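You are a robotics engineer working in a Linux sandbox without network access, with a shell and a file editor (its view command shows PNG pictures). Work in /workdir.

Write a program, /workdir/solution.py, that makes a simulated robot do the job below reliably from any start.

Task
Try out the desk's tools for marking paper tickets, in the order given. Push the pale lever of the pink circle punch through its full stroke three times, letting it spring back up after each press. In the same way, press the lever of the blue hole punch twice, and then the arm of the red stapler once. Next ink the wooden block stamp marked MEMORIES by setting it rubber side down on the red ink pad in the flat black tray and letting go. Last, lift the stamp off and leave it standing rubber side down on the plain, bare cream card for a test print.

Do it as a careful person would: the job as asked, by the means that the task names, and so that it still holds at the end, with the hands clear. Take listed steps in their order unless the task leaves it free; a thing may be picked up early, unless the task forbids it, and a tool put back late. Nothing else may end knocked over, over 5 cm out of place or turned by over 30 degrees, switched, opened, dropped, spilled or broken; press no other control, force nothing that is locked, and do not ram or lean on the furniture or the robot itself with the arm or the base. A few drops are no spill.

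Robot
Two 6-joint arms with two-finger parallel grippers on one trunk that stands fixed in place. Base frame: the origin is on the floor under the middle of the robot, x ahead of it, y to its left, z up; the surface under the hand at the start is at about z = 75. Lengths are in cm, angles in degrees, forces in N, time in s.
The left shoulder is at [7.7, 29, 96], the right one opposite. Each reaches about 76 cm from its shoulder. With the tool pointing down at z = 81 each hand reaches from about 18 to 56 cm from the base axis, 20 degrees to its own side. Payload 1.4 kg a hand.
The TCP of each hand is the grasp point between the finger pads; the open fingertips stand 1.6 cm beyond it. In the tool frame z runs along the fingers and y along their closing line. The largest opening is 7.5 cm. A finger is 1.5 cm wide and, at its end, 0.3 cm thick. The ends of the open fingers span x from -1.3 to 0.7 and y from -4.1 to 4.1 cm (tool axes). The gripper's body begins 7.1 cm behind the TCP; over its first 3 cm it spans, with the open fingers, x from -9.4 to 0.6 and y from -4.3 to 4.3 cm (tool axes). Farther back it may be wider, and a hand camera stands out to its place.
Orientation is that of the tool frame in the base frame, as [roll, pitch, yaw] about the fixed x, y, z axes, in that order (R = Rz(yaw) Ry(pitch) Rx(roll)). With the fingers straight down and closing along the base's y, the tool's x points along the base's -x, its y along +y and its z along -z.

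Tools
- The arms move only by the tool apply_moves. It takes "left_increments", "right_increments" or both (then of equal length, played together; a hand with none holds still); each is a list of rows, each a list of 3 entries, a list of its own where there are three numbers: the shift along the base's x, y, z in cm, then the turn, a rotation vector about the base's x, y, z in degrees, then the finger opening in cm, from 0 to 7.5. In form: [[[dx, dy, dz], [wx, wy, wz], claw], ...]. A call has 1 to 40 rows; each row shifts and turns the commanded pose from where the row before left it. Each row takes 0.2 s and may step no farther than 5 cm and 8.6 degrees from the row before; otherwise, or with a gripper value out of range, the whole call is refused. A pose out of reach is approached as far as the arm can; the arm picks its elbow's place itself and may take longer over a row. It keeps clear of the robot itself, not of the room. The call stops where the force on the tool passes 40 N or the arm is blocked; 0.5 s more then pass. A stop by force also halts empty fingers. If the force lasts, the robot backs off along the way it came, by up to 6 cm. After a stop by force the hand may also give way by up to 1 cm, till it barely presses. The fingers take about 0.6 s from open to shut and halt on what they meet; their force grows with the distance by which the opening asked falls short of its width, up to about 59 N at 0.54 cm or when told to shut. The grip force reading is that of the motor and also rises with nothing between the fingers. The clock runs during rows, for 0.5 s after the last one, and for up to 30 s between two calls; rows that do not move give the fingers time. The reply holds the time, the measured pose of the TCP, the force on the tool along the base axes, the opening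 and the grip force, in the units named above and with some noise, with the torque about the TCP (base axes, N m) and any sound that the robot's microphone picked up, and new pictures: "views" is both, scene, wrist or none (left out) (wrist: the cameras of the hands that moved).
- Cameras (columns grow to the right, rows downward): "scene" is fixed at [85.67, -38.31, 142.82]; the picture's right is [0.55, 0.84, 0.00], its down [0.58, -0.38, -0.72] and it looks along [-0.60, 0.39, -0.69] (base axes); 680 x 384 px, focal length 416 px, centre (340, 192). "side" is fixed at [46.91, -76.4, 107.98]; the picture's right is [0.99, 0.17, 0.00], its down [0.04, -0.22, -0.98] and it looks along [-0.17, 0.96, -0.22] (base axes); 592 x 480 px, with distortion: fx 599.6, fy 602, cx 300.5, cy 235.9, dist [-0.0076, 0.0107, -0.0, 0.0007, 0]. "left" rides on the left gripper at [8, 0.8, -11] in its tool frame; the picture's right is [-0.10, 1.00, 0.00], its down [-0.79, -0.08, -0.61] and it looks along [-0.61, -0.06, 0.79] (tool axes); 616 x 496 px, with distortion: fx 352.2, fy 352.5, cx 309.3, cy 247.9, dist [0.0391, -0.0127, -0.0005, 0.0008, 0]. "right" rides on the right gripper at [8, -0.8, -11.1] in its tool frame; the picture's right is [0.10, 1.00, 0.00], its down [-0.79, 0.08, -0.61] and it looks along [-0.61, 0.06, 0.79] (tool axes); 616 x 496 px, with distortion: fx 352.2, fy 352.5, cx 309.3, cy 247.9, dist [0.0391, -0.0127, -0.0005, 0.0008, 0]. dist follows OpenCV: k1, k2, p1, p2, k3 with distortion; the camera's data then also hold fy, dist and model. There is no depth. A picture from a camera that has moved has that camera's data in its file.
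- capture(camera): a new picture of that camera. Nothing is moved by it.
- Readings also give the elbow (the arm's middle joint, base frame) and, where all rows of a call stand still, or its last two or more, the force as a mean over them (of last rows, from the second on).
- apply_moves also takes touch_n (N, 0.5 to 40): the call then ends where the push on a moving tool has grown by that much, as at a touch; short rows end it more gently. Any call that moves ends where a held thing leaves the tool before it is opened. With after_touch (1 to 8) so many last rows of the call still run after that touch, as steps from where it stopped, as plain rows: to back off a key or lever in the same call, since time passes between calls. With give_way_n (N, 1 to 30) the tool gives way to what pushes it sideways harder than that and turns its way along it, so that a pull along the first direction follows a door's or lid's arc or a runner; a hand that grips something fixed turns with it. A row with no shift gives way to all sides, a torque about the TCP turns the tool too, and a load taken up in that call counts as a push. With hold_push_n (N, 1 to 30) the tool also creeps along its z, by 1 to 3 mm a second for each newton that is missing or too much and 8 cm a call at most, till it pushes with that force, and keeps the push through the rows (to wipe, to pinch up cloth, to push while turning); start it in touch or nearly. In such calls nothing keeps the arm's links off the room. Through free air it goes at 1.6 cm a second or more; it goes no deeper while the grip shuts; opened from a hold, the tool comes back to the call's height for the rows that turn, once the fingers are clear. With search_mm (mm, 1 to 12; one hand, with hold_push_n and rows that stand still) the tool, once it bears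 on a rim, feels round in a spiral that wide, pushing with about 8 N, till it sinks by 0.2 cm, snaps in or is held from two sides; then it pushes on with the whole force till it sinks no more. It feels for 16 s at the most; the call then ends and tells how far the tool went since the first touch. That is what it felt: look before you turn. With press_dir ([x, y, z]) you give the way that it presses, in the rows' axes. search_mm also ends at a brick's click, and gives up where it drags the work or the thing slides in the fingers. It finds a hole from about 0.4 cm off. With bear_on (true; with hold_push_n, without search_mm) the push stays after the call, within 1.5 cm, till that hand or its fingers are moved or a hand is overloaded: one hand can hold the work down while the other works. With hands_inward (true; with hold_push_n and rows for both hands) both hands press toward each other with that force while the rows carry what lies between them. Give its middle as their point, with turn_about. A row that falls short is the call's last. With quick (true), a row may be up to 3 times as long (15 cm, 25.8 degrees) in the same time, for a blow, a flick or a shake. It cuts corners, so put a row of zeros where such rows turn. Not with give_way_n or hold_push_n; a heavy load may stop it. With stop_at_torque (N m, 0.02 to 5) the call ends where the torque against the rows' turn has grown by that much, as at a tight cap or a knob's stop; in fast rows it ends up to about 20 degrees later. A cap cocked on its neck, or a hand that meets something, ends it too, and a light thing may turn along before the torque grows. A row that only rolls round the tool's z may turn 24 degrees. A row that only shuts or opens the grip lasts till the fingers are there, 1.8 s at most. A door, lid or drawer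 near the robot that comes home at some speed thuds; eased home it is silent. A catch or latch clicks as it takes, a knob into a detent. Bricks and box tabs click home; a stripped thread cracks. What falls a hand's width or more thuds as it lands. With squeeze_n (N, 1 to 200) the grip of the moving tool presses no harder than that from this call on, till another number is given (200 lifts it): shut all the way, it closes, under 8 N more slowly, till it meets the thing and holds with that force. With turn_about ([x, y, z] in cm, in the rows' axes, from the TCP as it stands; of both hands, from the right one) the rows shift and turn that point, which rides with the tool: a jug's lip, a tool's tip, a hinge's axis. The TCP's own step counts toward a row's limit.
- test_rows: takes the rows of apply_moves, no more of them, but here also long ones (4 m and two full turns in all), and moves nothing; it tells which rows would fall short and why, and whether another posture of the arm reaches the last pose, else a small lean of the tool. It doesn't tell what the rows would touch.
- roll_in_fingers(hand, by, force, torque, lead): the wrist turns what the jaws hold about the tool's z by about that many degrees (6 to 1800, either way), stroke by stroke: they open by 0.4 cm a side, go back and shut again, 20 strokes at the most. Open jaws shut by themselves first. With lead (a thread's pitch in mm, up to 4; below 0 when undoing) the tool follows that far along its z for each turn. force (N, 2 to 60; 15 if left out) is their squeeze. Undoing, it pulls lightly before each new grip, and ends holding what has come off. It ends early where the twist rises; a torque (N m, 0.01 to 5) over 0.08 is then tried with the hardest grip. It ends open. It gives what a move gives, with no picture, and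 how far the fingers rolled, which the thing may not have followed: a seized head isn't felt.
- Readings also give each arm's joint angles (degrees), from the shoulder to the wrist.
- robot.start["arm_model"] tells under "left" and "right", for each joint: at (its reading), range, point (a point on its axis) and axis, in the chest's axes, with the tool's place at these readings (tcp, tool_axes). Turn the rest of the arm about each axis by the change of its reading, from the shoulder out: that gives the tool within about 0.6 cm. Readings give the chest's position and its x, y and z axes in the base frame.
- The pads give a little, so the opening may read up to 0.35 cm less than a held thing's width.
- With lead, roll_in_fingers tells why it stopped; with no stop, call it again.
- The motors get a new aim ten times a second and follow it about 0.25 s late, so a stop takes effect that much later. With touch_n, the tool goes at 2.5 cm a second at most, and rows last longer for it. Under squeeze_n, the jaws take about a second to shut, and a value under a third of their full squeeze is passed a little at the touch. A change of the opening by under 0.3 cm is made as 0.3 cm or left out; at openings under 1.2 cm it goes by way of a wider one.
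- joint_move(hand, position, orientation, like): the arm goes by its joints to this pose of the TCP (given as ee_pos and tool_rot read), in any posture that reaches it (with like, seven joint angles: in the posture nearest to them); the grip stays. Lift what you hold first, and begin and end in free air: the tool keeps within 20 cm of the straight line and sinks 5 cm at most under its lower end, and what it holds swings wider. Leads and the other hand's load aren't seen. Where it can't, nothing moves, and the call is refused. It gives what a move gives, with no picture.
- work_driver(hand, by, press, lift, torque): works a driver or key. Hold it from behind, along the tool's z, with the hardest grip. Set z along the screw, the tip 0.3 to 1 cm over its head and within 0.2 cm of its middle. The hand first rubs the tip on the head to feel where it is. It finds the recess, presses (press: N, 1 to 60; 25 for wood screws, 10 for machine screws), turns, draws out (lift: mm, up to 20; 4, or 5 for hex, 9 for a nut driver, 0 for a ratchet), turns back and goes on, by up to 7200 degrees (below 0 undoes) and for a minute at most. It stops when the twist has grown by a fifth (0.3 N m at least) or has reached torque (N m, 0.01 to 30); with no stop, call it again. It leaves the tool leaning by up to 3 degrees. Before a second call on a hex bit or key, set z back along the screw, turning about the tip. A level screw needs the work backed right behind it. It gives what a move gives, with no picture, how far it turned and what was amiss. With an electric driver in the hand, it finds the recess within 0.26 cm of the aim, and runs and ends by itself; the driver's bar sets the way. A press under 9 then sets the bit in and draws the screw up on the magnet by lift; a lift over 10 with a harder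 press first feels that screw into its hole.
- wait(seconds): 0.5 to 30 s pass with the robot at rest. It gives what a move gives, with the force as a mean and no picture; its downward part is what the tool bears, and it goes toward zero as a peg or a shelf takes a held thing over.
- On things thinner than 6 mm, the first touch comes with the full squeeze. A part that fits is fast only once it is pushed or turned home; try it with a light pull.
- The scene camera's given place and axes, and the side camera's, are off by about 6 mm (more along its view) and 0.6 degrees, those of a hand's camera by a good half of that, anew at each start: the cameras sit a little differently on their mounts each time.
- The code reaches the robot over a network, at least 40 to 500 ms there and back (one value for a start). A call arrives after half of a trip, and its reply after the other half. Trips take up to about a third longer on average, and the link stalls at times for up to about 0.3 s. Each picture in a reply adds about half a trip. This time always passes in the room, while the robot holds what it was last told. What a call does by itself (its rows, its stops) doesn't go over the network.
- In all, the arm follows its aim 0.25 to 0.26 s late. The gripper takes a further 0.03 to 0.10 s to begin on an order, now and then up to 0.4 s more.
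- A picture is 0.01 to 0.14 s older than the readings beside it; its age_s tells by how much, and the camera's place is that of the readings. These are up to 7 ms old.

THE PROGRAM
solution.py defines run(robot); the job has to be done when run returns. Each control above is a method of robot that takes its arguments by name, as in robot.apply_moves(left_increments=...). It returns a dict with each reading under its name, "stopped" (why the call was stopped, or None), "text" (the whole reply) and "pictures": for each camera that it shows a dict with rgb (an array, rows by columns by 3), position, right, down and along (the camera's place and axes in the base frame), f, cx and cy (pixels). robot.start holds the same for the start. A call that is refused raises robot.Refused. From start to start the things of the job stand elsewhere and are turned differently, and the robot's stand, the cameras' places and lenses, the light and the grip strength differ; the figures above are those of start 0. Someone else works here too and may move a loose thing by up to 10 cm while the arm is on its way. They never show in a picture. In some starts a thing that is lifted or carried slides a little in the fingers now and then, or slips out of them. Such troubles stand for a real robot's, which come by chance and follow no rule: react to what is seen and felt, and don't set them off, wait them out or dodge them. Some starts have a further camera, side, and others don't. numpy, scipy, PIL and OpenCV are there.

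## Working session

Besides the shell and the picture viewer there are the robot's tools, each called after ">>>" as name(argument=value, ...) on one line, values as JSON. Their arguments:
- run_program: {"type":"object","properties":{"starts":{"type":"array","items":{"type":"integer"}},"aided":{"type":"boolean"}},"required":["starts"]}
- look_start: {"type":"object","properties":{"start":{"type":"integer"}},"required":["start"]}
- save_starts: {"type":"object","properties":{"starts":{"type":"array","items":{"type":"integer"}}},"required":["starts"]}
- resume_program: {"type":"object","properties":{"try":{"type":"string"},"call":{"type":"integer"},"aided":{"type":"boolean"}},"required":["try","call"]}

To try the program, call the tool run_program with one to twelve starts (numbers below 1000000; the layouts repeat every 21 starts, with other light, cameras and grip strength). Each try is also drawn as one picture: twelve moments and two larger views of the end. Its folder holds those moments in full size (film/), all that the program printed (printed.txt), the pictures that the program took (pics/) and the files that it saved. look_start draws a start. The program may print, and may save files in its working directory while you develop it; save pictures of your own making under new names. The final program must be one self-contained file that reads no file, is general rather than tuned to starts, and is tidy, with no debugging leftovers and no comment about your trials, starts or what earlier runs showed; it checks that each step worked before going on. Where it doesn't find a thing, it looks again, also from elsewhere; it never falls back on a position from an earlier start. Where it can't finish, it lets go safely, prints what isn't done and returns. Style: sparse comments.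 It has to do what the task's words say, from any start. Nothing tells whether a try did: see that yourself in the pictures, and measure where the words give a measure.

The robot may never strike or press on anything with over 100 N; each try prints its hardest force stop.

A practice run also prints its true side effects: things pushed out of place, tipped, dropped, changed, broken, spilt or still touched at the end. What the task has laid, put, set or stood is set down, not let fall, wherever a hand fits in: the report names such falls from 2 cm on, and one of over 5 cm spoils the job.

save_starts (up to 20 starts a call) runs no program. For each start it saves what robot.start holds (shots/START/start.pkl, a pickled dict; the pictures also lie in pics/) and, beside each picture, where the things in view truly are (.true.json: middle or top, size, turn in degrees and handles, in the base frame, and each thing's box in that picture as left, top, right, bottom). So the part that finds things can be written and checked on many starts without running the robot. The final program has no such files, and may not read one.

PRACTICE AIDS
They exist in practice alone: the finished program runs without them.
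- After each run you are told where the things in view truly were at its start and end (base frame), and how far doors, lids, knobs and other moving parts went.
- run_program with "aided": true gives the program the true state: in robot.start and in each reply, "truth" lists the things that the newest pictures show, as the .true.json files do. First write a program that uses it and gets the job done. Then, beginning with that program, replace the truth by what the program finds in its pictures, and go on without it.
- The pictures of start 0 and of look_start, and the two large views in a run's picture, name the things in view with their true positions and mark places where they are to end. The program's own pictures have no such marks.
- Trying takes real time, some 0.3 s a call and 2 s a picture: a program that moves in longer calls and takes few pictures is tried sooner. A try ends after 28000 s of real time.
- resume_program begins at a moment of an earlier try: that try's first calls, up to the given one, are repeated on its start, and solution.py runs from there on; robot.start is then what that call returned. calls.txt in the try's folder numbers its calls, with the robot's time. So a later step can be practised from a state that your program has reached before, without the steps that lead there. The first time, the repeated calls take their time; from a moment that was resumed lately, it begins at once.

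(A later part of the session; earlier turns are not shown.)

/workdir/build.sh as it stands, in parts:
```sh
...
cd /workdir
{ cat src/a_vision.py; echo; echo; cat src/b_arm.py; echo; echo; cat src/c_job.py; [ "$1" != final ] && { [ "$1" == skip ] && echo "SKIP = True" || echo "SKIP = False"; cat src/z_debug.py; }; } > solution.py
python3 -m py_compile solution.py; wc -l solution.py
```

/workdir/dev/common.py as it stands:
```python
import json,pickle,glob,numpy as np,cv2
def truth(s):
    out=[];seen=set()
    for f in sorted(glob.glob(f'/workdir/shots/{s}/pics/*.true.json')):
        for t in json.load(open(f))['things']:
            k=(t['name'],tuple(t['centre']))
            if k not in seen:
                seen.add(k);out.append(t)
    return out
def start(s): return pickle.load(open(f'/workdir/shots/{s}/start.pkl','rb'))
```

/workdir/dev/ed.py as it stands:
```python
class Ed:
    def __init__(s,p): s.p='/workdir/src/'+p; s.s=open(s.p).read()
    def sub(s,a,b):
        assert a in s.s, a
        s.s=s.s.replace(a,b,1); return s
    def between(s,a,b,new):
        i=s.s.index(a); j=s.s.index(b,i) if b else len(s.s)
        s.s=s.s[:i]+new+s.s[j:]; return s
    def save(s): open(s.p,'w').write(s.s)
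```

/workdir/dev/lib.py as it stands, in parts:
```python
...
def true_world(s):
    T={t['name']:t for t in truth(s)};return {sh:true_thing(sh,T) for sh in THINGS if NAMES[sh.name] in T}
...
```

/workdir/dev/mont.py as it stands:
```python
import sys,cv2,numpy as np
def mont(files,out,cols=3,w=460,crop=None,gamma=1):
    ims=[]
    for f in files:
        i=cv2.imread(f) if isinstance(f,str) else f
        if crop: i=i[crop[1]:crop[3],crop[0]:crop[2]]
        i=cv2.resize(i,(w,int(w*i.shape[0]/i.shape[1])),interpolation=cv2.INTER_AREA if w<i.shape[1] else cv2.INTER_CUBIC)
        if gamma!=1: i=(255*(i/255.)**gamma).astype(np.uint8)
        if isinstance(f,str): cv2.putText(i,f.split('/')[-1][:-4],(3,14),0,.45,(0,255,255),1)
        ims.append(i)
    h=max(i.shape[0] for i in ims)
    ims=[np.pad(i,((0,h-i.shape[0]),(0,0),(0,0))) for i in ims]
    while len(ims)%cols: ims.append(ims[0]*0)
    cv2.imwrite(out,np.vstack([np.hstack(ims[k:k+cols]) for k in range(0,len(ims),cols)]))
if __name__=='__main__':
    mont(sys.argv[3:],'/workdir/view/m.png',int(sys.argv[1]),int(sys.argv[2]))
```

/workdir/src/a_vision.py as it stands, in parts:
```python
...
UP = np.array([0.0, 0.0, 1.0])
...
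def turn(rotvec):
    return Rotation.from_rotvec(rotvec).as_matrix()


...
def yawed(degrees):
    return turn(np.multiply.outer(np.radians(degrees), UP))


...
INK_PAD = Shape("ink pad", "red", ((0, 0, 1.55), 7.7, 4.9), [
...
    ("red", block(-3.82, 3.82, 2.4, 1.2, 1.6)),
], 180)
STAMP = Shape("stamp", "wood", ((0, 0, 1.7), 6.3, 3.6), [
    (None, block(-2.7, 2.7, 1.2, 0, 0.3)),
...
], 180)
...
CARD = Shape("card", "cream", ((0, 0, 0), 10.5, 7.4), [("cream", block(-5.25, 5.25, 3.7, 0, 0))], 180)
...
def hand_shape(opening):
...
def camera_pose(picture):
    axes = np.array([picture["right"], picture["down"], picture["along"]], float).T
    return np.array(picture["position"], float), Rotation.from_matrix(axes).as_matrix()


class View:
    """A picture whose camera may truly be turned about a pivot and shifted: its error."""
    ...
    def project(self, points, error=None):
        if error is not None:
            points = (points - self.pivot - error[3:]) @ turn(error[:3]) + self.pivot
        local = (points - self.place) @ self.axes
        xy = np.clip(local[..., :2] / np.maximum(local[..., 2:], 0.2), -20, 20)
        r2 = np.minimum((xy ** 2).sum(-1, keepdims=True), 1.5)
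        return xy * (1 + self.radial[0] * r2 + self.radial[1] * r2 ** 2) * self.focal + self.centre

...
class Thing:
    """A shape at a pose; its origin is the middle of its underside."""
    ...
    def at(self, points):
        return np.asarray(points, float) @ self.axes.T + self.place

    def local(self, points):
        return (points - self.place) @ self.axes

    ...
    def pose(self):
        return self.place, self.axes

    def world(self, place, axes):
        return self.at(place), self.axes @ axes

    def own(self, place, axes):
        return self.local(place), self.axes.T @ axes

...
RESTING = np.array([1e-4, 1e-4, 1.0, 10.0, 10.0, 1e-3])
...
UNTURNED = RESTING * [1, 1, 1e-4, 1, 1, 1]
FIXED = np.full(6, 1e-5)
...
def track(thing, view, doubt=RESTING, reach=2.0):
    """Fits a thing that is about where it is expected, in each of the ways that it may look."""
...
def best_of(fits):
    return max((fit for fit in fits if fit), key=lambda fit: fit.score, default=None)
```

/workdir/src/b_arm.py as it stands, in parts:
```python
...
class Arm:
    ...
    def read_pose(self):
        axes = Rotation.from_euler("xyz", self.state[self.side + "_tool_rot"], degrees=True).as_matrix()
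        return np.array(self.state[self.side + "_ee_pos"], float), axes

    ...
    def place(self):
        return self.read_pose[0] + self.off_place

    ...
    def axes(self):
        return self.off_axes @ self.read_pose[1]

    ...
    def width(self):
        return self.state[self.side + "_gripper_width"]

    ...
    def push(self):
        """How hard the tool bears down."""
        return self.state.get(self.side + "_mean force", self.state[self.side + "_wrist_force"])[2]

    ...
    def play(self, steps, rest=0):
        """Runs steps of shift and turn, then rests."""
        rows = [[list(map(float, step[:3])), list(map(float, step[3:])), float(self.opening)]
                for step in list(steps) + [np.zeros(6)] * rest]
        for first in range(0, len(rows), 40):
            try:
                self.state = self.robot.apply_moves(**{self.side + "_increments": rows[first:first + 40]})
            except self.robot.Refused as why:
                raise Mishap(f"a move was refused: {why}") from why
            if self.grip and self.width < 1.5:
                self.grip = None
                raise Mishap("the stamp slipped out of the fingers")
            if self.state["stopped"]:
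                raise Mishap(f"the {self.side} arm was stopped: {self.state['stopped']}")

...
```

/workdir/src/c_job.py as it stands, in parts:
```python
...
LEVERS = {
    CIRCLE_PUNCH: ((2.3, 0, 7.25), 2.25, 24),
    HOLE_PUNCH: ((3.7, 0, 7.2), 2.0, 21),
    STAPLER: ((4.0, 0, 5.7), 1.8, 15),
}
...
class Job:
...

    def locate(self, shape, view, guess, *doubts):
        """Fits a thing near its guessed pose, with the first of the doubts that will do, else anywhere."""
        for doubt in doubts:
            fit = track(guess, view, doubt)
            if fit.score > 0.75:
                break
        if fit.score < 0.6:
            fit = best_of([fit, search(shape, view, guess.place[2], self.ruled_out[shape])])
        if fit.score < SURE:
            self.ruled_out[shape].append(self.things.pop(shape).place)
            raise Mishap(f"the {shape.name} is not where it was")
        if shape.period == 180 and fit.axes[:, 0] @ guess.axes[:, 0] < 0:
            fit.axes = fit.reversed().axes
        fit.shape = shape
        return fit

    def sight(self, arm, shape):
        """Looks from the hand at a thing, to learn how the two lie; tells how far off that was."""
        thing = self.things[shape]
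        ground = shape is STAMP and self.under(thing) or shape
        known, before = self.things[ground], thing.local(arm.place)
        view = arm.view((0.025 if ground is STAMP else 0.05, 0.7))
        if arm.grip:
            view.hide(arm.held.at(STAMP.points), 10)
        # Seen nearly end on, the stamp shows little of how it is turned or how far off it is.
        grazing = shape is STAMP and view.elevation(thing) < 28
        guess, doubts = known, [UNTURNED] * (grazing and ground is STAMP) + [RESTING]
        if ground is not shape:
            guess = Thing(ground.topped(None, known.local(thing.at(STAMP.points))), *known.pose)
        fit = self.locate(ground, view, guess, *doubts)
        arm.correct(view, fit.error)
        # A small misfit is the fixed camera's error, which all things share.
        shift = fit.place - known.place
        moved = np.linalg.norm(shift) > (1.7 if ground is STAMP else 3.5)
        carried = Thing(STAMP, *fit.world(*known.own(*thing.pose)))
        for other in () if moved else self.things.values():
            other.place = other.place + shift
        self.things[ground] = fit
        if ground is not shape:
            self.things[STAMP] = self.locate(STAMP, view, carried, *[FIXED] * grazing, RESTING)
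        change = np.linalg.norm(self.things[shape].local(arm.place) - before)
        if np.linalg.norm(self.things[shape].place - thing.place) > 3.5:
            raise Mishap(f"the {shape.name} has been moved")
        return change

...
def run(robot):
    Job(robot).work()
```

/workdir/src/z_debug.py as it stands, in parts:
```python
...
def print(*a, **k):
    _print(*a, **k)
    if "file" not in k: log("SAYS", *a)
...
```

```bash
cd /workdir/dev && python3 - <<'E'
from ed import Ed
e=Ed('c_job.py')
e.sub("guess, doubts = known, [UNTURNED] * (grazing and ground is STAMP) + [RESTING]","guess = known")
e.sub("fit = self.locate(ground, view, guess, *doubts)","fit = self.locate(ground, view, guess, UNTURNED if grazing and ground is STAMP else RESTING)")
e.sub("self.locate(STAMP, view, carried, *[FIXED] * grazing, RESTING)","self.locate(STAMP, view, carried, FIXED if grazing else RESTING)")
e.between("    def locate(","        if fit.score < 0.6:",'''    def locate(self, shape, view, guess, doubt):
        """Fits a thing at its guessed pose, else near it, else anywhere."""
        fit = track(guess, view, doubt)
        if fit.score < 0.75 and doubt is not RESTING:
            fit = best_of([fit, track(guess, view)])
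''').save()
E
cat lib.py | head -40; cat t_arm.py | head -30
```

```text
import sys,glob,json,types
from common import *
from mont import mont
src=''.join(open(f).read()+'\n\n' for f in sorted(glob.glob('/workdir/src/[a-y]_*.py')))
exec(compile(src,'/workdir/src/all','exec'),globals())
np.set_printoptions(precision=2,suppress=True,linewidth=200)
NAMES={'circle punch':'circle punch','hole punch':'hole punch','stapler':'stapler','ink pad':'red ink pad','stamp':'rubber stamp','card':'card'}
def true_thing(shape,T):
    t=T[NAMES[shape.name]];yaw=t['yaw']+{'circle punch':-90,'hole punch':-90,'stapler':180}.get(shape.name,0)
    return Thing(shape,[t['centre'][0],t['centre'][1],t['foot_top_z'][0]],yawed(yaw))
def true_world(s):
    T={t['name']:t for t in truth(s)};return {sh:true_thing(sh,T) for sh in THINGS if NAMES[sh.name] in T}
def overlay(im,thing,view,err=None,col=(0,255,0)):
    for (n,_),(p,uv) in zip(thing.shape.parts,thing.drawn(view,thing.error if err is None else err)[0]):
        cv2.polylines(im,[np.round(uv*8).astype(np.int32)],True,col if n else (0,255,255),1,cv2.LINE_AA,3)
def loadpic(f):
    p=json.load(open(f[:-4]+'.json'));p['rgb']=cv2.imread(f)[:,:,::-1].copy();return p
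from lib import *
class Fake:
    def __init__(s,k): s.start=start(k)
if __name__=='__main__':
    for side in ('left','right'):
        M=[];ims=[]
        for s in range(40):
            a=Arm(Fake(s),side);p=a.state['pictures'][side];hand=Thing(hand_shape(a.width),*a.read_pose);v=View(p,doubt=(.006,.3))
            f=refine(hand,v,FIXED,reach=.8);e=edges(hand,v,f.error,4);r=((v.project(hand.at(e[:,:3]),f.error)-e[:,5:7])*e[:,3:5]).sum(1)
            M.append(np.r_[a.mount[0],np.degrees(f.error[:3]),len(e),np.median(abs(r))])
            if s in (0,3,7):
                im=v.rgb[:,:,::-1].copy();overlay(im,f,v);ims.append(im[170:400,60:560])
        M=np.array(M);print(side,M.mean(0),M.std(0),M.min(0),M.max(0),sep='\n')
        print(a.links,a.centre,a.senses,a.zero)
        rng=np.random.default_rng(0);err=[]
        for k in range(200):
            q=a.rest+rng.uniform(-1,1,6)*[40,20,40,10,50,60];err.append(abs(a.joints(*a.pose_at(q))[0]-q).max())
        print('ik err',max(err))
    mont(ims,'../view/m.png',3,450)
```

```bash
cd /workdir/dev && cat > mock.py <<'E'
"""Ideal kinematic stand-in for the robot, for smoke tests: mock.py start[:event] ..."""
from lib import *
import copy
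RGB={'pink':(190,90,120),'pale':(225,225,220),'dark':(35,35,38),'blue':(60,80,170),'red':(150,45,48),'wood':(175,135,90),'cream':(226,213,194),None:(120,120,120)}
class Mock:
    class Refused(Exception): pass
    def __init__(s,k,event=''):
        s.s0=start(k); s.world=true_world(k); s.event=event; s.calls=0; s.strokes={x:0 for x in LEVERS}; s.down=None; s.notes=[]
        s.cmd={};s.pose={};s.w={};s.F={};s.mount={};s.hold={};s.lifts=0;s.carried=0
        for h in ('left','right'):
            p=np.array(s.s0[h+'_ee_pos']);a=Rotation.from_euler('xyz',s.s0[h+'_tool_rot'],degrees=True).as_matrix()
            s.cmd[h]=[p,a];s.pose[h]=(p,a);s.w[h]=7.5;s.F[h]=0
            cp,ca=camera_pose(s.s0['pictures'][h]);s.mount[h]=((cp-p)@a,a.T@ca)
        s.start=dict(s.s0,pictures={c:s.picture(c) for c in s.s0['pictures']})
    def picture(s,c):
        p=dict(s.s0['pictures'][c])
        if c in s.pose:
            q,a=s.pose[c];ca=a@s.mount[c][1];p.update(position=q+a@s.mount[c][0],right=ca[:,0],down=ca[:,1],along=ca[:,2])
        v=View(p);im=np.full(p['rgb'].shape,222,np.uint8)
        things=sorted(s.world.values(),key=lambda t:(t.shape is not CARD,t.shape is not INK_PAD,-np.linalg.norm(t.place-v.place)))
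        if c in s.pose: things.append(Thing(hand_shape(s.w[c]),*s.pose[c]))
        for t in things:
            if ((t.at(t.shape.points)-v.place)@v.axes[:,2]).min()<1 and t.shape.name!='hand': continue
            parts=t.shape.parts
            if t.shape is STAMP: parts=[('red',parts[0][1]),parts[1]][::1 if t.local(v.place)[2]>0.3 else -1]
            for n,pts in parts:
                cv2.fillConvexPoly(im,cv2.convexHull(np.round(v.project(t.at(pts))*8).astype(np.int32)),RGB[n],cv2.LINE_AA,3)
        p['rgb']=im;return p
    def reply(s):
        s.calls+=1;r={'stopped':None,'text':'','pictures':{}}
        assert s.calls<1500
        for h,(p,a) in s.pose.items():
            r[h+'_ee_pos']=list(p);r[h+'_tool_rot']=list(Rotation.from_matrix(a).as_euler('xyz',degrees=True));r[h+'_gripper_width']=s.w[h];r[h+'_wrist_force']=[0,0,s.F[h]]
        return r
    def wait(s,seconds): return s.reply()
    def capture(s,camera): return {'pictures':{camera:s.picture(camera)}}
    def level(s,p):
        pad=s.world[INK_PAD];return 76.6 if (np.abs(pad.local(p))[:2]<[4.4,3]).all() else 75.0
    def settle(s,axes=None):
        t=s.world[STAMP];c=t.at([0,0,1.25]);a=t.axes if axes is None else axes
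        k=np.argmax(np.abs(a[2]));up=a[:,k]*np.sign(a[2,k]);a=Rotation.align_vectors([UP],[up])[0].as_matrix()@a
        t.axes=a;t.place=c-a@[0,0,1.25];drop=t.at(STAMP.points)[:,2].min()-s.level(c);t.place[2]-=drop
        s.notes.append('rest %s drop %.1f up %s'%(np.round(c[:2],1),drop,np.round(a[2]).astype(int)))
    def apply_moves(s,**k):
        (key,rows),=[(a,b) for a,b in k.items() if a.endswith('increments')];h=key[:-11];st=s.world[STAMP]
        assert 1<=len(rows)<=40
        for d,w,claw in rows:
            assert np.linalg.norm(d)<=5 and np.linalg.norm(w)<=8.6 and 0<=claw<=7.5,(d,w,claw)
            c=s.cmd[h];c[0]=c[0]+d;c[1]=turn(np.radians(w))@c[1];p,a=c[0].copy(),c[1];s.F[h]=0
            tip=p+1.6*a[:,2]
            for sh,(spot,stroke,force) in LEVERS.items():
                top=s.world[sh].at(spot)
                if np.linalg.norm((tip-top)[:2])<1.5 and tip[2]<top[2]:
                    over=top[2]-stroke-tip[2];s.F[h]=5*max(over,0)+5;p[2]+=max(over,0)
                    if over>1 and s.down is not sh: s.down=sh;s.strokes[sh]+=1
                elif s.down is sh and s.w[h]<1: s.down=None
            if h in s.hold and len(s.hold)==1:
                st.axes=a@s.hold[h][1].T;st.place=p-st.axes@s.hold[h][0];under=s.level(st.place)-st.at(STAMP.points)[:,2].min()
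                if under>0: p[2]+=under;st.place[2]+=under;s.F[h]=4*under
                s.carried+=np.linalg.norm(d)
                if s.event.startswith('slip') and s.lifts==int(s.event[4]) and s.carried>float(s.event[6:] or 12):
                    roll={'u':[0,0,0],'s':[90,0,0],'t':[180,0,0],'e':[0,90,0]}[s.event[5]];s.hold.clear();s.event='';s.settle(yawed(st.yaw+25)@turn(np.radians(roll)));s.w[h]=0
            s.pose[h]=(p,a)
            if claw<s.w[h] and h not in s.hold:
                g=st.own(p,a);wid=np.abs(g[1][:,1])@[6,3,2.5];s.w[h]=claw
                if s.w[h]<wid and (np.abs(st.local(p+0.7*a[:,2])-[0,0,1.25])<[3,1.8,1.6]).all(): s.hold[h]=g;s.w[h]=wid-0.1;s.lifts+=1;s.carried=0
            elif claw>s.w[h]:
                s.w[h]=claw
                if s.hold.pop(h,None) and not s.hold: s.settle()
            if s.event=='move' and np.linalg.norm(p-st.place)<9: s.event='';st.place=st.place+[1,6,0];st.axes=yawed(20)@st.axes
        return s.reply()
def one(arg):
    import io,contextlib,traceback
    k,_,ev=arg.partition(':');m=Mock(int(k),ev);out=io.StringIO()
    with contextlib.redirect_stdout(out):
        try: run(m)
        except Exception: print(traceback.format_exc()[-700:])
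    st=m.world[STAMP]
    return '%s calls %d strokes %s lifts %d off card %s up %.2f held %s %s\n%s'%(arg,m.calls,list(m.strokes.values()),m.lifts,np.round(m.world[CARD].local(st.place),1),st.axes[2,2],list(m.hold),m.notes if ev else '',out.getvalue())
if __name__=='__main__':
    from multiprocessing import Pool
    print(''.join(Pool(2).map(one,sys.argv[1:],1)))
E
time OMP_NUM_THREADS=1 python3 mock.py 2 6:move 15 0
```

```text
2 calls 168 strokes [3, 2, 1] lifts 3 off card [-0.  0.  0.] up 1.00 held [] 
6:move calls 180 strokes [3, 2, 1] lifts 3 off card [-0.1 -0.5  0. ] up 1.00 held [] ['rest [49.4 42.7] drop 0.2 up [0 0 1]', 'rest [63.4 -6.2] drop 0.0 up [0 0 1]']
Trying again: the stamp has been moved.
15 calls 168 strokes [3, 2, 1] lifts 3 off card [-0.5  0.1  0. ] up 1.00 held [] 
0 calls 157 strokes [3, 2, 1] lifts 2 off card [ 0. -0.  0.] up 1.00 held [] 

real	0m39.369s
user	1m4.437s
sys	0m3.333s
```

```bash
cd /workdir; ls; cat build.sh; wc -l src/*; cat src/a_vision.py
```

```text
__pycache__
build.sh
dev
pics
runs
shots
solution.py
src
start0
view
#!/bin/bash
cd /workdir
{ cat src/a_vision.py; echo; echo; cat src/b_arm.py; echo; echo; cat src/c_job.py; [ "$1" != final ] && { [ "$1" == skip ] && echo "SKIP = True" || echo "SKIP = False"; cat src/z_debug.py; }; } > solution.py
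python3 -m py_compile solution.py; wc -l solution.py
  476 src/a_vision.py
  243 src/b_arm.py
  525 src/c_job.py
   78 src/z_debug.py
 1322 total
"""Tries out the desk's punches and stapler, then inks the stamp and stands it on the card.

The fixed cameras tell roughly where things are. Before each touch the hand's camera fits a
model of the thing to its picture, which tells where the hand truly is beside it.
Lengths are in cm and forces in N; a pose is a place and a matrix of axes in the base frame.
"""
import itertools

import cv2
import numpy as np
from scipy.spatial.transform import Rotation

DESK = 75.0
UP = np.array([0.0, 0.0, 1.0])
WIDE = 7.5


class Mishap(Exception):
    """Something went wrong that another attempt may put right."""


# Geometry

def turn(rotvec):
    return Rotation.from_rotvec(rotvec).as_matrix()


def rotvec_of(matrix):
    return Rotation.from_matrix(matrix).as_rotvec()


def yawed(degrees):
    return turn(np.multiply.outer(np.radians(degrees), UP))


def pointing(heading, tilt):
    """Tool axes with the fingers leaning from straight down toward a heading, closing level."""
    lean = turn(np.multiply.outer(np.radians(tilt), [0.0, -1.0, 0.0]))
    return yawed(heading) @ lean @ np.diag([-1.0, 1.0, -1.0])


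def heading_of(vector):
    return np.degrees(np.arctan2(vector[..., 1], vector[..., 0]))


def leaning(axes):
    """The heading and tilt of tool axes."""
    return heading_of(axes[:, 1]) - 90, np.degrees(np.arctan2(-axes[2, 0], -axes[2, 2]))


def angle_between(axes, other):
    return np.degrees(np.linalg.norm(rotvec_of(axes @ other.T)))


def wrapped(degrees, period=360):
    return (degrees + period / 2) % period - period / 2


def ramp(x, zero, one):
    return np.clip((x - zero) / (one - zero), 0, 1)


def combinations(*choices):
    return np.array(list(itertools.product(*choices)), float).T


def mirrored(*points):
    return np.unique([(x, side * y, z) for x, y, z in points for side in (-1.0, 1.0)], axis=0)


def block(x0, x1, half, z0, z1, cut=0.0):
    """A box that is symmetric in y, with its upright edges cut off."""
    plan = [(x0, half - cut), (x0 + cut, half), (x1 - cut, half), (x1, half - cut)]
    return mirrored(*[(x, y, z) for x, y in plan for z in (z0, z1)])


# Models

class Shape:
    """Convex parts from the bottom up, each with its colour (None where it may look any way).

    patch is the middle, length and width of what shows of the main colour from above.
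    """

    def __init__(self, name, colour, patch, parts, period=360):
        self.name, self.colour, self.patch, self.parts, self.period = name, colour, patch, parts, period
        self.boxes = [(points.min(0), points.max(0)) for _, points in parts]
        self.points = np.vstack([points for _, points in parts])

    def topped(self, colour, points):
        return Shape(self.name, self.colour, self.patch, [*self.parts, (colour, points)], self.period)


# The levers' free ends lie toward +x.
CIRCLE_PUNCH = Shape("circle punch", "pink", ((0.5, 0, 1.2), 14.0, 8.4), [
    ("pink", block(-7.33, 7.3, 4.15, 0, 1.15)),
    (None, block(-7.35, 1.2, 2.7, 1.2, 2.9)),
    (None, block(-5.3, 0.2, 1.6, 2.9, 5.0)),
    ("pink", block(-7.3, -5.3, 2.65, 3.0, 5.0)),
    ("pale", mirrored((-7.1, 1.8, 4.9), (-6.9, 1.8, 3.9), (3.45, 1.8, 7.4), (3.55, 1.8, 6.6))),
])
HOLE_PUNCH = Shape("hole punch", "blue", ((0.3, 0, 5.5), 9.0, 10.8), [
    ("dark", block(-5.15, 5.23, 5.7, 0, 1.6, 0.6)),
    ("blue", block(-4.3, -0.3, 5.05, 1.6, 3.65, 0.25)),
    ("blue", mirrored((-3.1, 5.4, 3.8), (0.3, 5.3, 6.15), (0, 2.5, 6.4), (0.55, 5.3, 5.3))),
    ("blue", mirrored((0.3, 5.3, 6.15), (0, 2.5, 6.4), (0.55, 5.3, 5.3), (4.55, 5.45, 6.8),
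                      (4.85, 2.5, 6.7), (4.3, 2.5, 7.2))),
])
STAPLER = Shape("stapler", "red", ((0, 0, 4.7), 14.0, 3.8), [
    ("dark", block(-7.45, 7.43, 1.9, 0, 0.6, 0.8)),
    (None, block(3.2, 6.6, 1.2, 0.6, 0.8)),
    (None, block(-6.8, -3.8, 1.3, 0.6, 2.8)),
    ("red", mirrored((-7.15, 1.7, 3.15), (-6.95, 1.25, 4.1), (0.7, 1.85, 4.9), (0.7, 0.9, 5.7),
                     (6.8, 0.7, 4.55), (6.3, 1.35, 5.6), (5.85, 1.7, 4.7))),
])
INK_PAD = Shape("ink pad", "red", ((0, 0, 1.55), 7.7, 4.9), [
    ("dark", block(-4.5, 4.5, 3.1, 0, 1.2, 0.3)),
    ("red", block(-3.82, 3.82, 2.4, 1.2, 1.6)),
], 180)
STAMP = Shape("stamp", "wood", ((0, 0, 1.7), 6.3, 3.6), [
    (None, block(-2.7, 2.7, 1.2, 0, 0.3)),
    ("wood", np.vstack([block(-3.0, 3.0, 1.5, 0.55, 2.3, 0.2), block(-2.8, 2.8, 1.3, 0.35, 2.5)])),
], 180)
GLARING_STAMP = Shape("stamp", "tan", None, [
    STAMP.parts[0],
    ("tan", STAMP.parts[1][1]),
    ("faded", block(-2.9, 2.9, 1.6, 2.4, 2.4)),
], 180)
CARD = Shape("card", "cream", ((0, 0, 0), 10.5, 7.4), [("cream", block(-5.25, 5.25, 3.7, 0, 0))], 180)
THINGS = (CIRCLE_PUNCH, HOLE_PUNCH, STAPLER, INK_PAD, STAMP, CARD)

# Cuts through a finger in tool axes: z, how far it reaches toward -x, and its thickness.
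FINGER = [(1.55, -0.3, 0.33), (0.2, -1.5, 0.56), (-1.0, -2.35, 0.8), (-4.3, -4.4, 2.17), (-5.8, -9.5, 2.65)]


def hand_shape(opening):
    parts = []
    for side in (-1, 1):
        cuts = [[(x, side * (opening / 2 + y), z) for x, y in ((0.5, 0), (0.5, thick), (far, 0), (far, 0.2))]
                for z, far, thick in FINGER]
        parts += [("dark", np.vstack(cuts[:3])), ("dark", np.vstack(cuts[2:4])), (None, np.vstack(cuts[3:]))]
    parts.append((None, block(-9.4, 0.7, max(opening / 2 + 2.6, 4.6), -10.0, -5.7)))
    return Shape("hand", "dark", None, parts)


# Vision

EXACT = (1e-5, 1e-3)


def sample(image, uv):
    uv = np.asarray(uv, np.float32)
    return cv2.remap(image, uv[..., 0], uv[..., 1], cv2.INTER_LINEAR, borderValue=0)


def camera_pose(picture):
    axes = np.array([picture["right"], picture["down"], picture["along"]], float).T
    return np.array(picture["position"], float), Rotation.from_matrix(axes).as_matrix()


class View:
    """A picture whose camera may truly be turned about a pivot and shifted: its error."""

    def __init__(self, picture, pose=None, pivot=None, doubt=EXACT):
        self.rgb = np.asarray(picture["rgb"])
        self.size = np.array(self.rgb.shape[1::-1])
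        self.place, self.axes = pose or camera_pose(picture)
        self.pivot = self.place if pivot is None else pivot
        self.doubt = np.repeat(doubt, 3)
        self.focal = np.array([picture["f"], picture.get("fy", picture["f"])])
        self.centre = np.array([picture["cx"], picture["cy"]])
        self.radial = np.array(picture.get("dist", (0, 0)), float)[:2]
        self.free = np.ones(self.rgb.shape[:2], np.uint8)
        self.colours = None

    def project(self, points, error=None):
        if error is not None:
            points = (points - self.pivot - error[3:]) @ turn(error[:3]) + self.pivot
        local = (points - self.place) @ self.axes
        xy = np.clip(local[..., :2] / np.maximum(local[..., 2:], 0.2), -20, 20)
        r2 = np.minimum((xy ** 2).sum(-1, keepdims=True), 1.5)
        return xy * (1 + self.radial[0] * r2 + self.radial[1] * r2 ** 2) * self.focal + self.centre

    def settle(self, error):
        """Takes an error as known."""
        rotation = turn(error[:3])
        self.place, self.axes = self.pivot + error[3:] + rotation @ (self.place - self.pivot), rotation @ self.axes
        self.doubt = np.repeat(EXACT, 3)

    def scale(self, place):
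        return self.focal[0] / np.linalg.norm(place - self.place)

    def elevation(self, thing):
        """From how steep an angle the thing is seen."""
        ray = thing.local(self.place) - thing.shape.points.mean(0)
        return np.degrees(np.arcsin(ray[2] / np.linalg.norm(ray)))

    def hide(self, points, margin=4):
        hull = cv2.convexHull(np.round(self.project(points)).astype(np.int32))
        cv2.fillConvexPoly(self.free, hull, 0)
        cv2.polylines(self.free, [hull], True, 0, 2 * margin)

    def colour(self, name):
        if self.colours is None:
            self.colours = self._classify(*self._balanced())
        return self.colours[name]

    def _balanced(self):
        """Log colour ratios and log brightness, measured against the white desk."""
        log = np.log(cv2.GaussianBlur(self.rgb.astype(np.float32), (0, 0), 0.8) + 4)
        chroma, light = log[..., [0, 2]] - log[..., [1]], log.max(-1)
        desk = combinations(np.arange(24, 75, 0.7), np.arange(-45, 55, 0.7), [DESK]).T
        uv = np.round(self.project(desk)).astype(int)
        uv = uv[((uv >= 0) & (uv < self.size)).all(1)]
        uv = uv[self.free[uv[:, 1], uv[:, 0]] > 0]
        if len(uv) < 100:
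            uv = np.mgrid[0:self.size[0]:8, 0:self.size[1]:8].reshape(2, -1).T
        c, bright = cv2.blur(chroma, (5, 5))[uv[:, 1], uv[:, 0]], light[uv[:, 1], uv[:, 0]]
        plain = (bright > np.percentile(bright, 75) - 0.5) & (np.abs(c).max(1) < 0.25)
        if plain.sum() > 20:
            c, bright, uv = c[plain], bright[plain], uv[plain]
        basis = np.c_[np.ones(len(uv)), uv / self.size - 0.5]
        cast = np.r_[[np.median(c, 0)], np.zeros((2, 2))]
        for width in (0.04, 0.03, 0.02, 0.02):
            w = np.exp(-((c - basis @ cast) ** 2).sum(1) / (2 * width ** 2)) + 1e-6
            cast = np.linalg.solve(basis.T * w @ basis + np.diag([0, 0.005, 0.005]) * w.sum(), basis.T * w @ c)
        cols, rows = np.meshgrid(*(np.arange(n) / n - 0.5 for n in self.size))
        chroma -= cast[0] + cols[..., None] * cast[1] + rows[..., None] * cast[2]
        return chroma, light - np.median(bright)

    @staticmethod
    def _classify(chroma, light):
        u, v = chroma[..., 0], chroma[..., 1]
        hue, strength = np.degrees(np.arctan2(v, u)), np.hypot(u, v)
        soft = cv2.GaussianBlur(chroma, (0, 0), 1.0)
        tint, off_tint = soft @ np.float32([0.5, -0.87]), np.abs(soft @ np.float32([0.87, 0.5]))
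        lit = ramp(light, -1.7, -1.2)

        def band(middle, half, edge, weak, strong):
            return ramp(np.abs(hue - middle), half + edge, half - edge) * ramp(strength, weak, strong) * lit

        colours = {
            "blue": band(122, 35, 10, 0.12, 0.35),
            "red": band(-3, 12, 4, 0.2, 0.55),
            "pink": np.minimum(band(16, 10, 4, 0.15, 0.45) + band(-75, 15, 5, 0.35, 0.7), 1),
            "wood": band(-58, 19, 6, 0.09, 0.22) * ramp(strength, 0.95, 0.7),
            "tan": band(-58, 19, 6, 0.2, 0.42) * ramp(strength, 0.95, 0.7),
            "faded": ramp(strength, 0.42, 0.2),
            "cream": ramp(tint, 0.015, 0.075) * ramp(tint, 0.24, 0.16) * ramp(off_tint, 0.07, 0.035)
            * ramp(light, -0.8, -0.5),
            "dark": ramp(light, -0.45, -0.95) * ramp(strength, 0.45, 0.25),
            "pale": ramp(light, -0.95, -0.45) * ramp(strength, 0.3, 0.12),
            "white": ramp(light, -0.8, -0.5) * ramp(np.hypot(tint, off_tint), 0.08, 0.05),
        }
        return {name: share.astype(np.float32) for name, share in colours.items()}


class Thing:
    """A shape at a pose; its origin is the middle of its underside."""

    def __init__(self, shape, place, axes):
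        self.shape, self.place, self.axes = shape, np.array(place, float), axes
        self.score, self.error = 0.0, np.zeros(6)

    @property
    def yaw(self):
        return heading_of(self.axes[:, 0])

    def at(self, points):
        return np.asarray(points, float) @ self.axes.T + self.place

    def local(self, points):
        return (points - self.place) @ self.axes

    @property
    def pose(self):
        return self.place, self.axes

    def world(self, place, axes):
        return self.at(place), self.axes @ axes

    def own(self, place, axes):
        return self.local(place), self.axes.T @ axes

    def nudged(self, x):
        return Thing(self.shape, self.at(x[3:6]), self.axes @ turn(x[:3]))

    def reversed(self):
        return Thing(self.shape, self.place, self.axes @ yawed(180))

    def distance(self, points):
        local = self.local(points)
        beyond = np.array([np.maximum(low - local, local - high) for low, high in self.shape.boxes])
        return (np.linalg.norm(np.maximum(beyond, 0), axis=-1) + np.minimum(beyond.max(-1), 0)).min(0)

    def drawn(self, view, error):
        """The parts' outlines in the picture, and an image that tells which part shows where."""
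        label = np.full(view.free.shape, 255, np.uint8)
        outlines = []
        for k, (_, points) in enumerate(self.shape.parts):
            uv = view.project(self.at(points), error).astype(np.float32)
            ring = cv2.convexHull(uv, returnPoints=False)[:, 0]
            cv2.fillConvexPoly(label, np.round(uv[ring] * 8).astype(np.int32), k, shift=3)
            outlines.append((points[ring], uv[ring]))
        return outlines, label


def running(values):
    return np.pad(np.cumsum(values, 1), ((0, 0), (1, 0)))


def edges(thing, view, error, span):
    """Rows of: a point on the thing's outline, its normal, the edge found there, its contrast."""
    outlines, label = thing.drawn(view, error)
    names = [name for name, _ in thing.shape.parts]
    depth = int(np.clip(0.35 * view.scale(thing.place), 2, 5))
    steps, offsets = np.arange(-span - depth, span + depth) + 0.5, np.arange(-span, span + 1)
    found = [np.zeros((0, 8))]
    for k, (points, uv) in enumerate(outlines):
        if names[k] is None or len(uv) < 3:
            continue
        along = np.roll(uv, -1, 0) - uv
        lengths = np.linalg.norm(along, axis=1) + 1e-3
        run = np.r_[0, np.cumsum(lengths)]
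        marks = np.linspace(0, run[-1], int(np.clip(run[-1] / 3, 12, 120)), endpoint=False)
        i = np.searchsorted(run, marks, "right") - 1
        share = ((marks - run[i]) / lengths[i])[:, None]
        body = points[i] * (1 - share) + np.roll(points, -1, 0)[i] * share
        spot = view.project(thing.at(body), error)
        normal = np.c_[along[i, 1], -along[i, 0]] / lengths[i, None]
        shown = ((spot > 4) & (spot < view.size - 5)).all(1)
        body, spot, normal = body[shown], spot[shown], normal[shown]
        inner, outer = (label[tuple(np.round(spot + s * normal).astype(int).T[::-1])] for s in (-2, 2))
        for other in np.unique(outer[inner == k]):
            beyond = "desk" if other == 255 else names[other]
            if beyond in (None, names[k]) or k < other < 255 or beyond == "desk" and names[k] in ("pale", "faded"):
                continue
            pick = (inner == k) & (outer == other)
            line = spot[pick, None] + steps[:, None] * normal[pick, None]
            profile = sample(view.colour(names[k]), line)
            if beyond != "desk":
                profile = (profile - sample(view.colour(beyond), line)) / 2
            total, blind = running(profile), running(sample(view.free, line) == 0)
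            drop = (2 * total[:, depth:-depth] - total[:, :-2 * depth] - total[:, 2 * depth:]) / depth
            drop[blind[:, 2 * depth:] > blind[:, :-2 * depth]] = 0
            best = np.argmax(drop * (1 - 0.4 * (offsets / span) ** 2), 1)
            peak = drop[np.arange(len(best)), best]
            near = np.maximum(drop - 0.6 * peak[:, None], 0) * (np.abs(offsets - offsets[best, None]) <= depth)
            shift = near @ offsets / (near.sum(1) + 1e-9)
            rows = np.c_[body[pick], normal[pick], spot[pick] + shift[:, None] * normal[pick], peak]
            found.append(rows[peak > 0.25])
    return np.vstack(found)


def match(thing, view, error=None):
    """Up to 1, where the thing is in sight, has its colours and stands out from what is round it."""
    outlines, label = thing.drawn(view, error)
    inside = (label < 255).astype(np.uint8)
    x, y, w, h = cv2.boundingRect(inside)
    if w * h < 20:
        return 0.0
    rim = int(np.clip(0.9 * view.scale(thing.place), 4, 16))
    box = np.s_[max(y - rim, 0):y + h + rim, max(x - rim, 0):x + w + rim]
    label, inside, free = label[box], inside[box], view.free[box] > 0
    gap = cv2.distanceTransform(1 - inside, cv2.DIST_L2, 3)
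    ring = (gap > 1.5) & (gap <= rim) & free
    sums = {}
    for k, (name, _) in enumerate(thing.shape.parts):
        if name:
            values = view.colour(name)[box][(label == k) & free]
            sums[name] = sums.get(name, 0) + np.array([values.sum(), len(values)])
    main = thing.shape.colour
    if sums[main][1] < 12 or ring.sum() < 12:
        return 0.0
    weights = np.sqrt([count for _, count in sums.values()])
    means = {name: total / max(count, 1) for name, (total, count) in sums.items()}
    agree = min(weights @ list(means.values()) / weights.sum(), means[main] + 0.1)
    whole = cv2.contourArea(cv2.convexHull(np.vstack([uv for _, uv in outlines])))
    in_sight = min(1.0, (inside * free).sum() / (0.5 * whole))
    return float((agree - view.colour(main)[box][ring].mean()) * in_sight)


# How far a pose may be off: turns about, and shifts along, the thing's own axes.
RESTING = np.array([1e-4, 1e-4, 1.0, 10.0, 10.0, 1e-3])
GRIPPED = np.array([0.03, 0.1, 0.03, 1.5, 0.1, 1.0])
UNTURNED = RESTING * [1, 1, 1e-4, 1, 1, 1]
FIXED = np.full(6, 1e-5)


def refine(thing, view, doubt=RESTING, reach=2.0):
    """Fits the thing's pose and the camera's error to the edges in the picture."""
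    sigma = np.r_[doubt, view.doubt]
    x = np.zeros(12)
    for cm in np.geomspace(reach, 0.25, 7):
        span = int(np.clip(cm * view.scale(thing.place), 3, 45))
        found = edges(thing.nudged(x), view, x[6:], span)
        if len(found) < 8:
            break

        def miss(y):
            uv = view.project(thing.nudged(y).at(found[:, :3]), y[6:])
            return ((uv - found[:, 5:7]) * found[:, 3:5]).sum(1)

        slope = np.array([(miss(x + d) - miss(x)) * 1e4 for d in np.eye(12) * 1e-4]).T
        noise = max(1.0, span / 3)
        for _ in range(3):
            r = miss(x)
            w = found[:, 7] / (noise ** 2 + r ** 2) * min(1.0, 60 / len(found))
            x -= np.linalg.solve(np.diag(sigma ** -2) + slope.T * w @ slope, x / sigma ** 2 + slope.T * w @ r)
    fitted = thing.nudged(x)
    fitted.error = x[6:]
    fitted.score = match(fitted, view, fitted.error) - 0.02 * max(0, ((x[6:] / view.doubt) ** 2).sum() - 12)
    return fitted


def track(thing, view, doubt=RESTING, reach=2.0):
    """Fits a thing that is about where it is expected, in each of the ways that it may look."""
    guesses = [thing, thing.reversed()][:thing.shape.period // 180]
    if thing.shape is STAMP:
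        guesses.append(Thing(GLARING_STAMP, *thing.pose))
    fits = [refine(guess, view, doubt, reach) for guess in guesses]
    fit = max(fits, key=lambda fit: fit.score - np.linalg.norm(fit.axes[:, 2] - thing.axes[:, 2]))
    fit.shape = thing.shape
    return fit


def climb(thing, view):
    """Shifts and turns a rough guess in steps for as long as it matches better."""
    thing.score = match(thing, view)
    steps = np.diag([0, 0, 0.15, 1.2, 1.2, 0])[2:5]
    for size in (1, 1, 1, 0.5, 0.5):
        for step in np.vstack([steps, -steps]) * size:
            other = thing.nudged(step)
            other.score = match(other, view)
            thing = max(thing, other, key=lambda t: t.score)
    return thing


def desk_top(view, grid):
    """Which cells of a plan lie within the outline of the white desk."""
    white = sample(view.colour("white") * view.free, view.project(grid * [1, 1, 0] + DESK * UP)) > 0.5
    white = cv2.morphologyEx(white.astype(np.uint8), cv2.MORPH_OPEN, np.ones((7, 7)))
    if white.any():
        cv2.fillConvexPoly(white, cv2.convexHull(cv2.findNonZero(white)), 1)
    return white > 0


def search(shape, view, level=DESK, ruled_out=()):
    """The best fit of the shape anywhere on the desk in this picture, or None."""
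    cell, (middle, length, width) = 0.5, shape.patch
    x, y = np.meshgrid(np.arange(14, 82, cell), np.arange(-52, 60, cell))
    grid = np.dstack([x, y, np.full_like(x, level + middle[2])])
    plan = sample(view.colour(shape.colour) * view.free, view.project(grid))
    dx, dy = np.meshgrid(*[np.arange(-10, 10.1, cell)] * 2)
    response = np.zeros_like(plan)
    for a in np.radians(np.arange(0, 180, 15)):
        out = np.maximum(np.abs(dx * np.cos(a) + dy * np.sin(a)) - length / 2,
                         np.abs(dy * np.cos(a) - dx * np.sin(a)) - width / 2)
        core, ring = out <= 0, (out > 0.7) & (out < 2.5)
        response = np.maximum(response, cv2.filter2D(plan, -1, core / core.sum() - ring / ring.sum()))
    peaks = (response == cv2.dilate(response, np.ones((11, 11)))) & (response > 0.15) & desk_top(view, grid)
    for place in ruled_out:
        peaks &= np.hypot(x - place[0], y - place[1]) > 4
    guesses = []
    for peak in grid[peaks][np.argsort(-response[peaks])[:6]]:
        turned = [Thing(shape, peak - axes @ middle, axes) for axes in yawed(np.arange(0, shape.period, 15))]
        marks = np.array([match(guess, view) for guess in turned])
        tops = (marks >= np.roll(marks, 1)) & (marks >= np.roll(marks, -1))
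        guesses += [(marks[k], turned[k]) for k in np.flatnonzero(tops)]
    climbed = [climb(guess, view) for _, guess in sorted(guesses, key=lambda g: -g[0])[:8]]
    fits = [refine(guess, view) for guess in sorted(climbed, key=lambda t: -t.score)[:3]]
    return best_of(fits + [refine(fit.reversed(), view) for fit in fits[:1] if shape.period == 360])


def best_of(fits):
    return max((fit for fit in fits if fit), key=lambda fit: fit.score, default=None)
```

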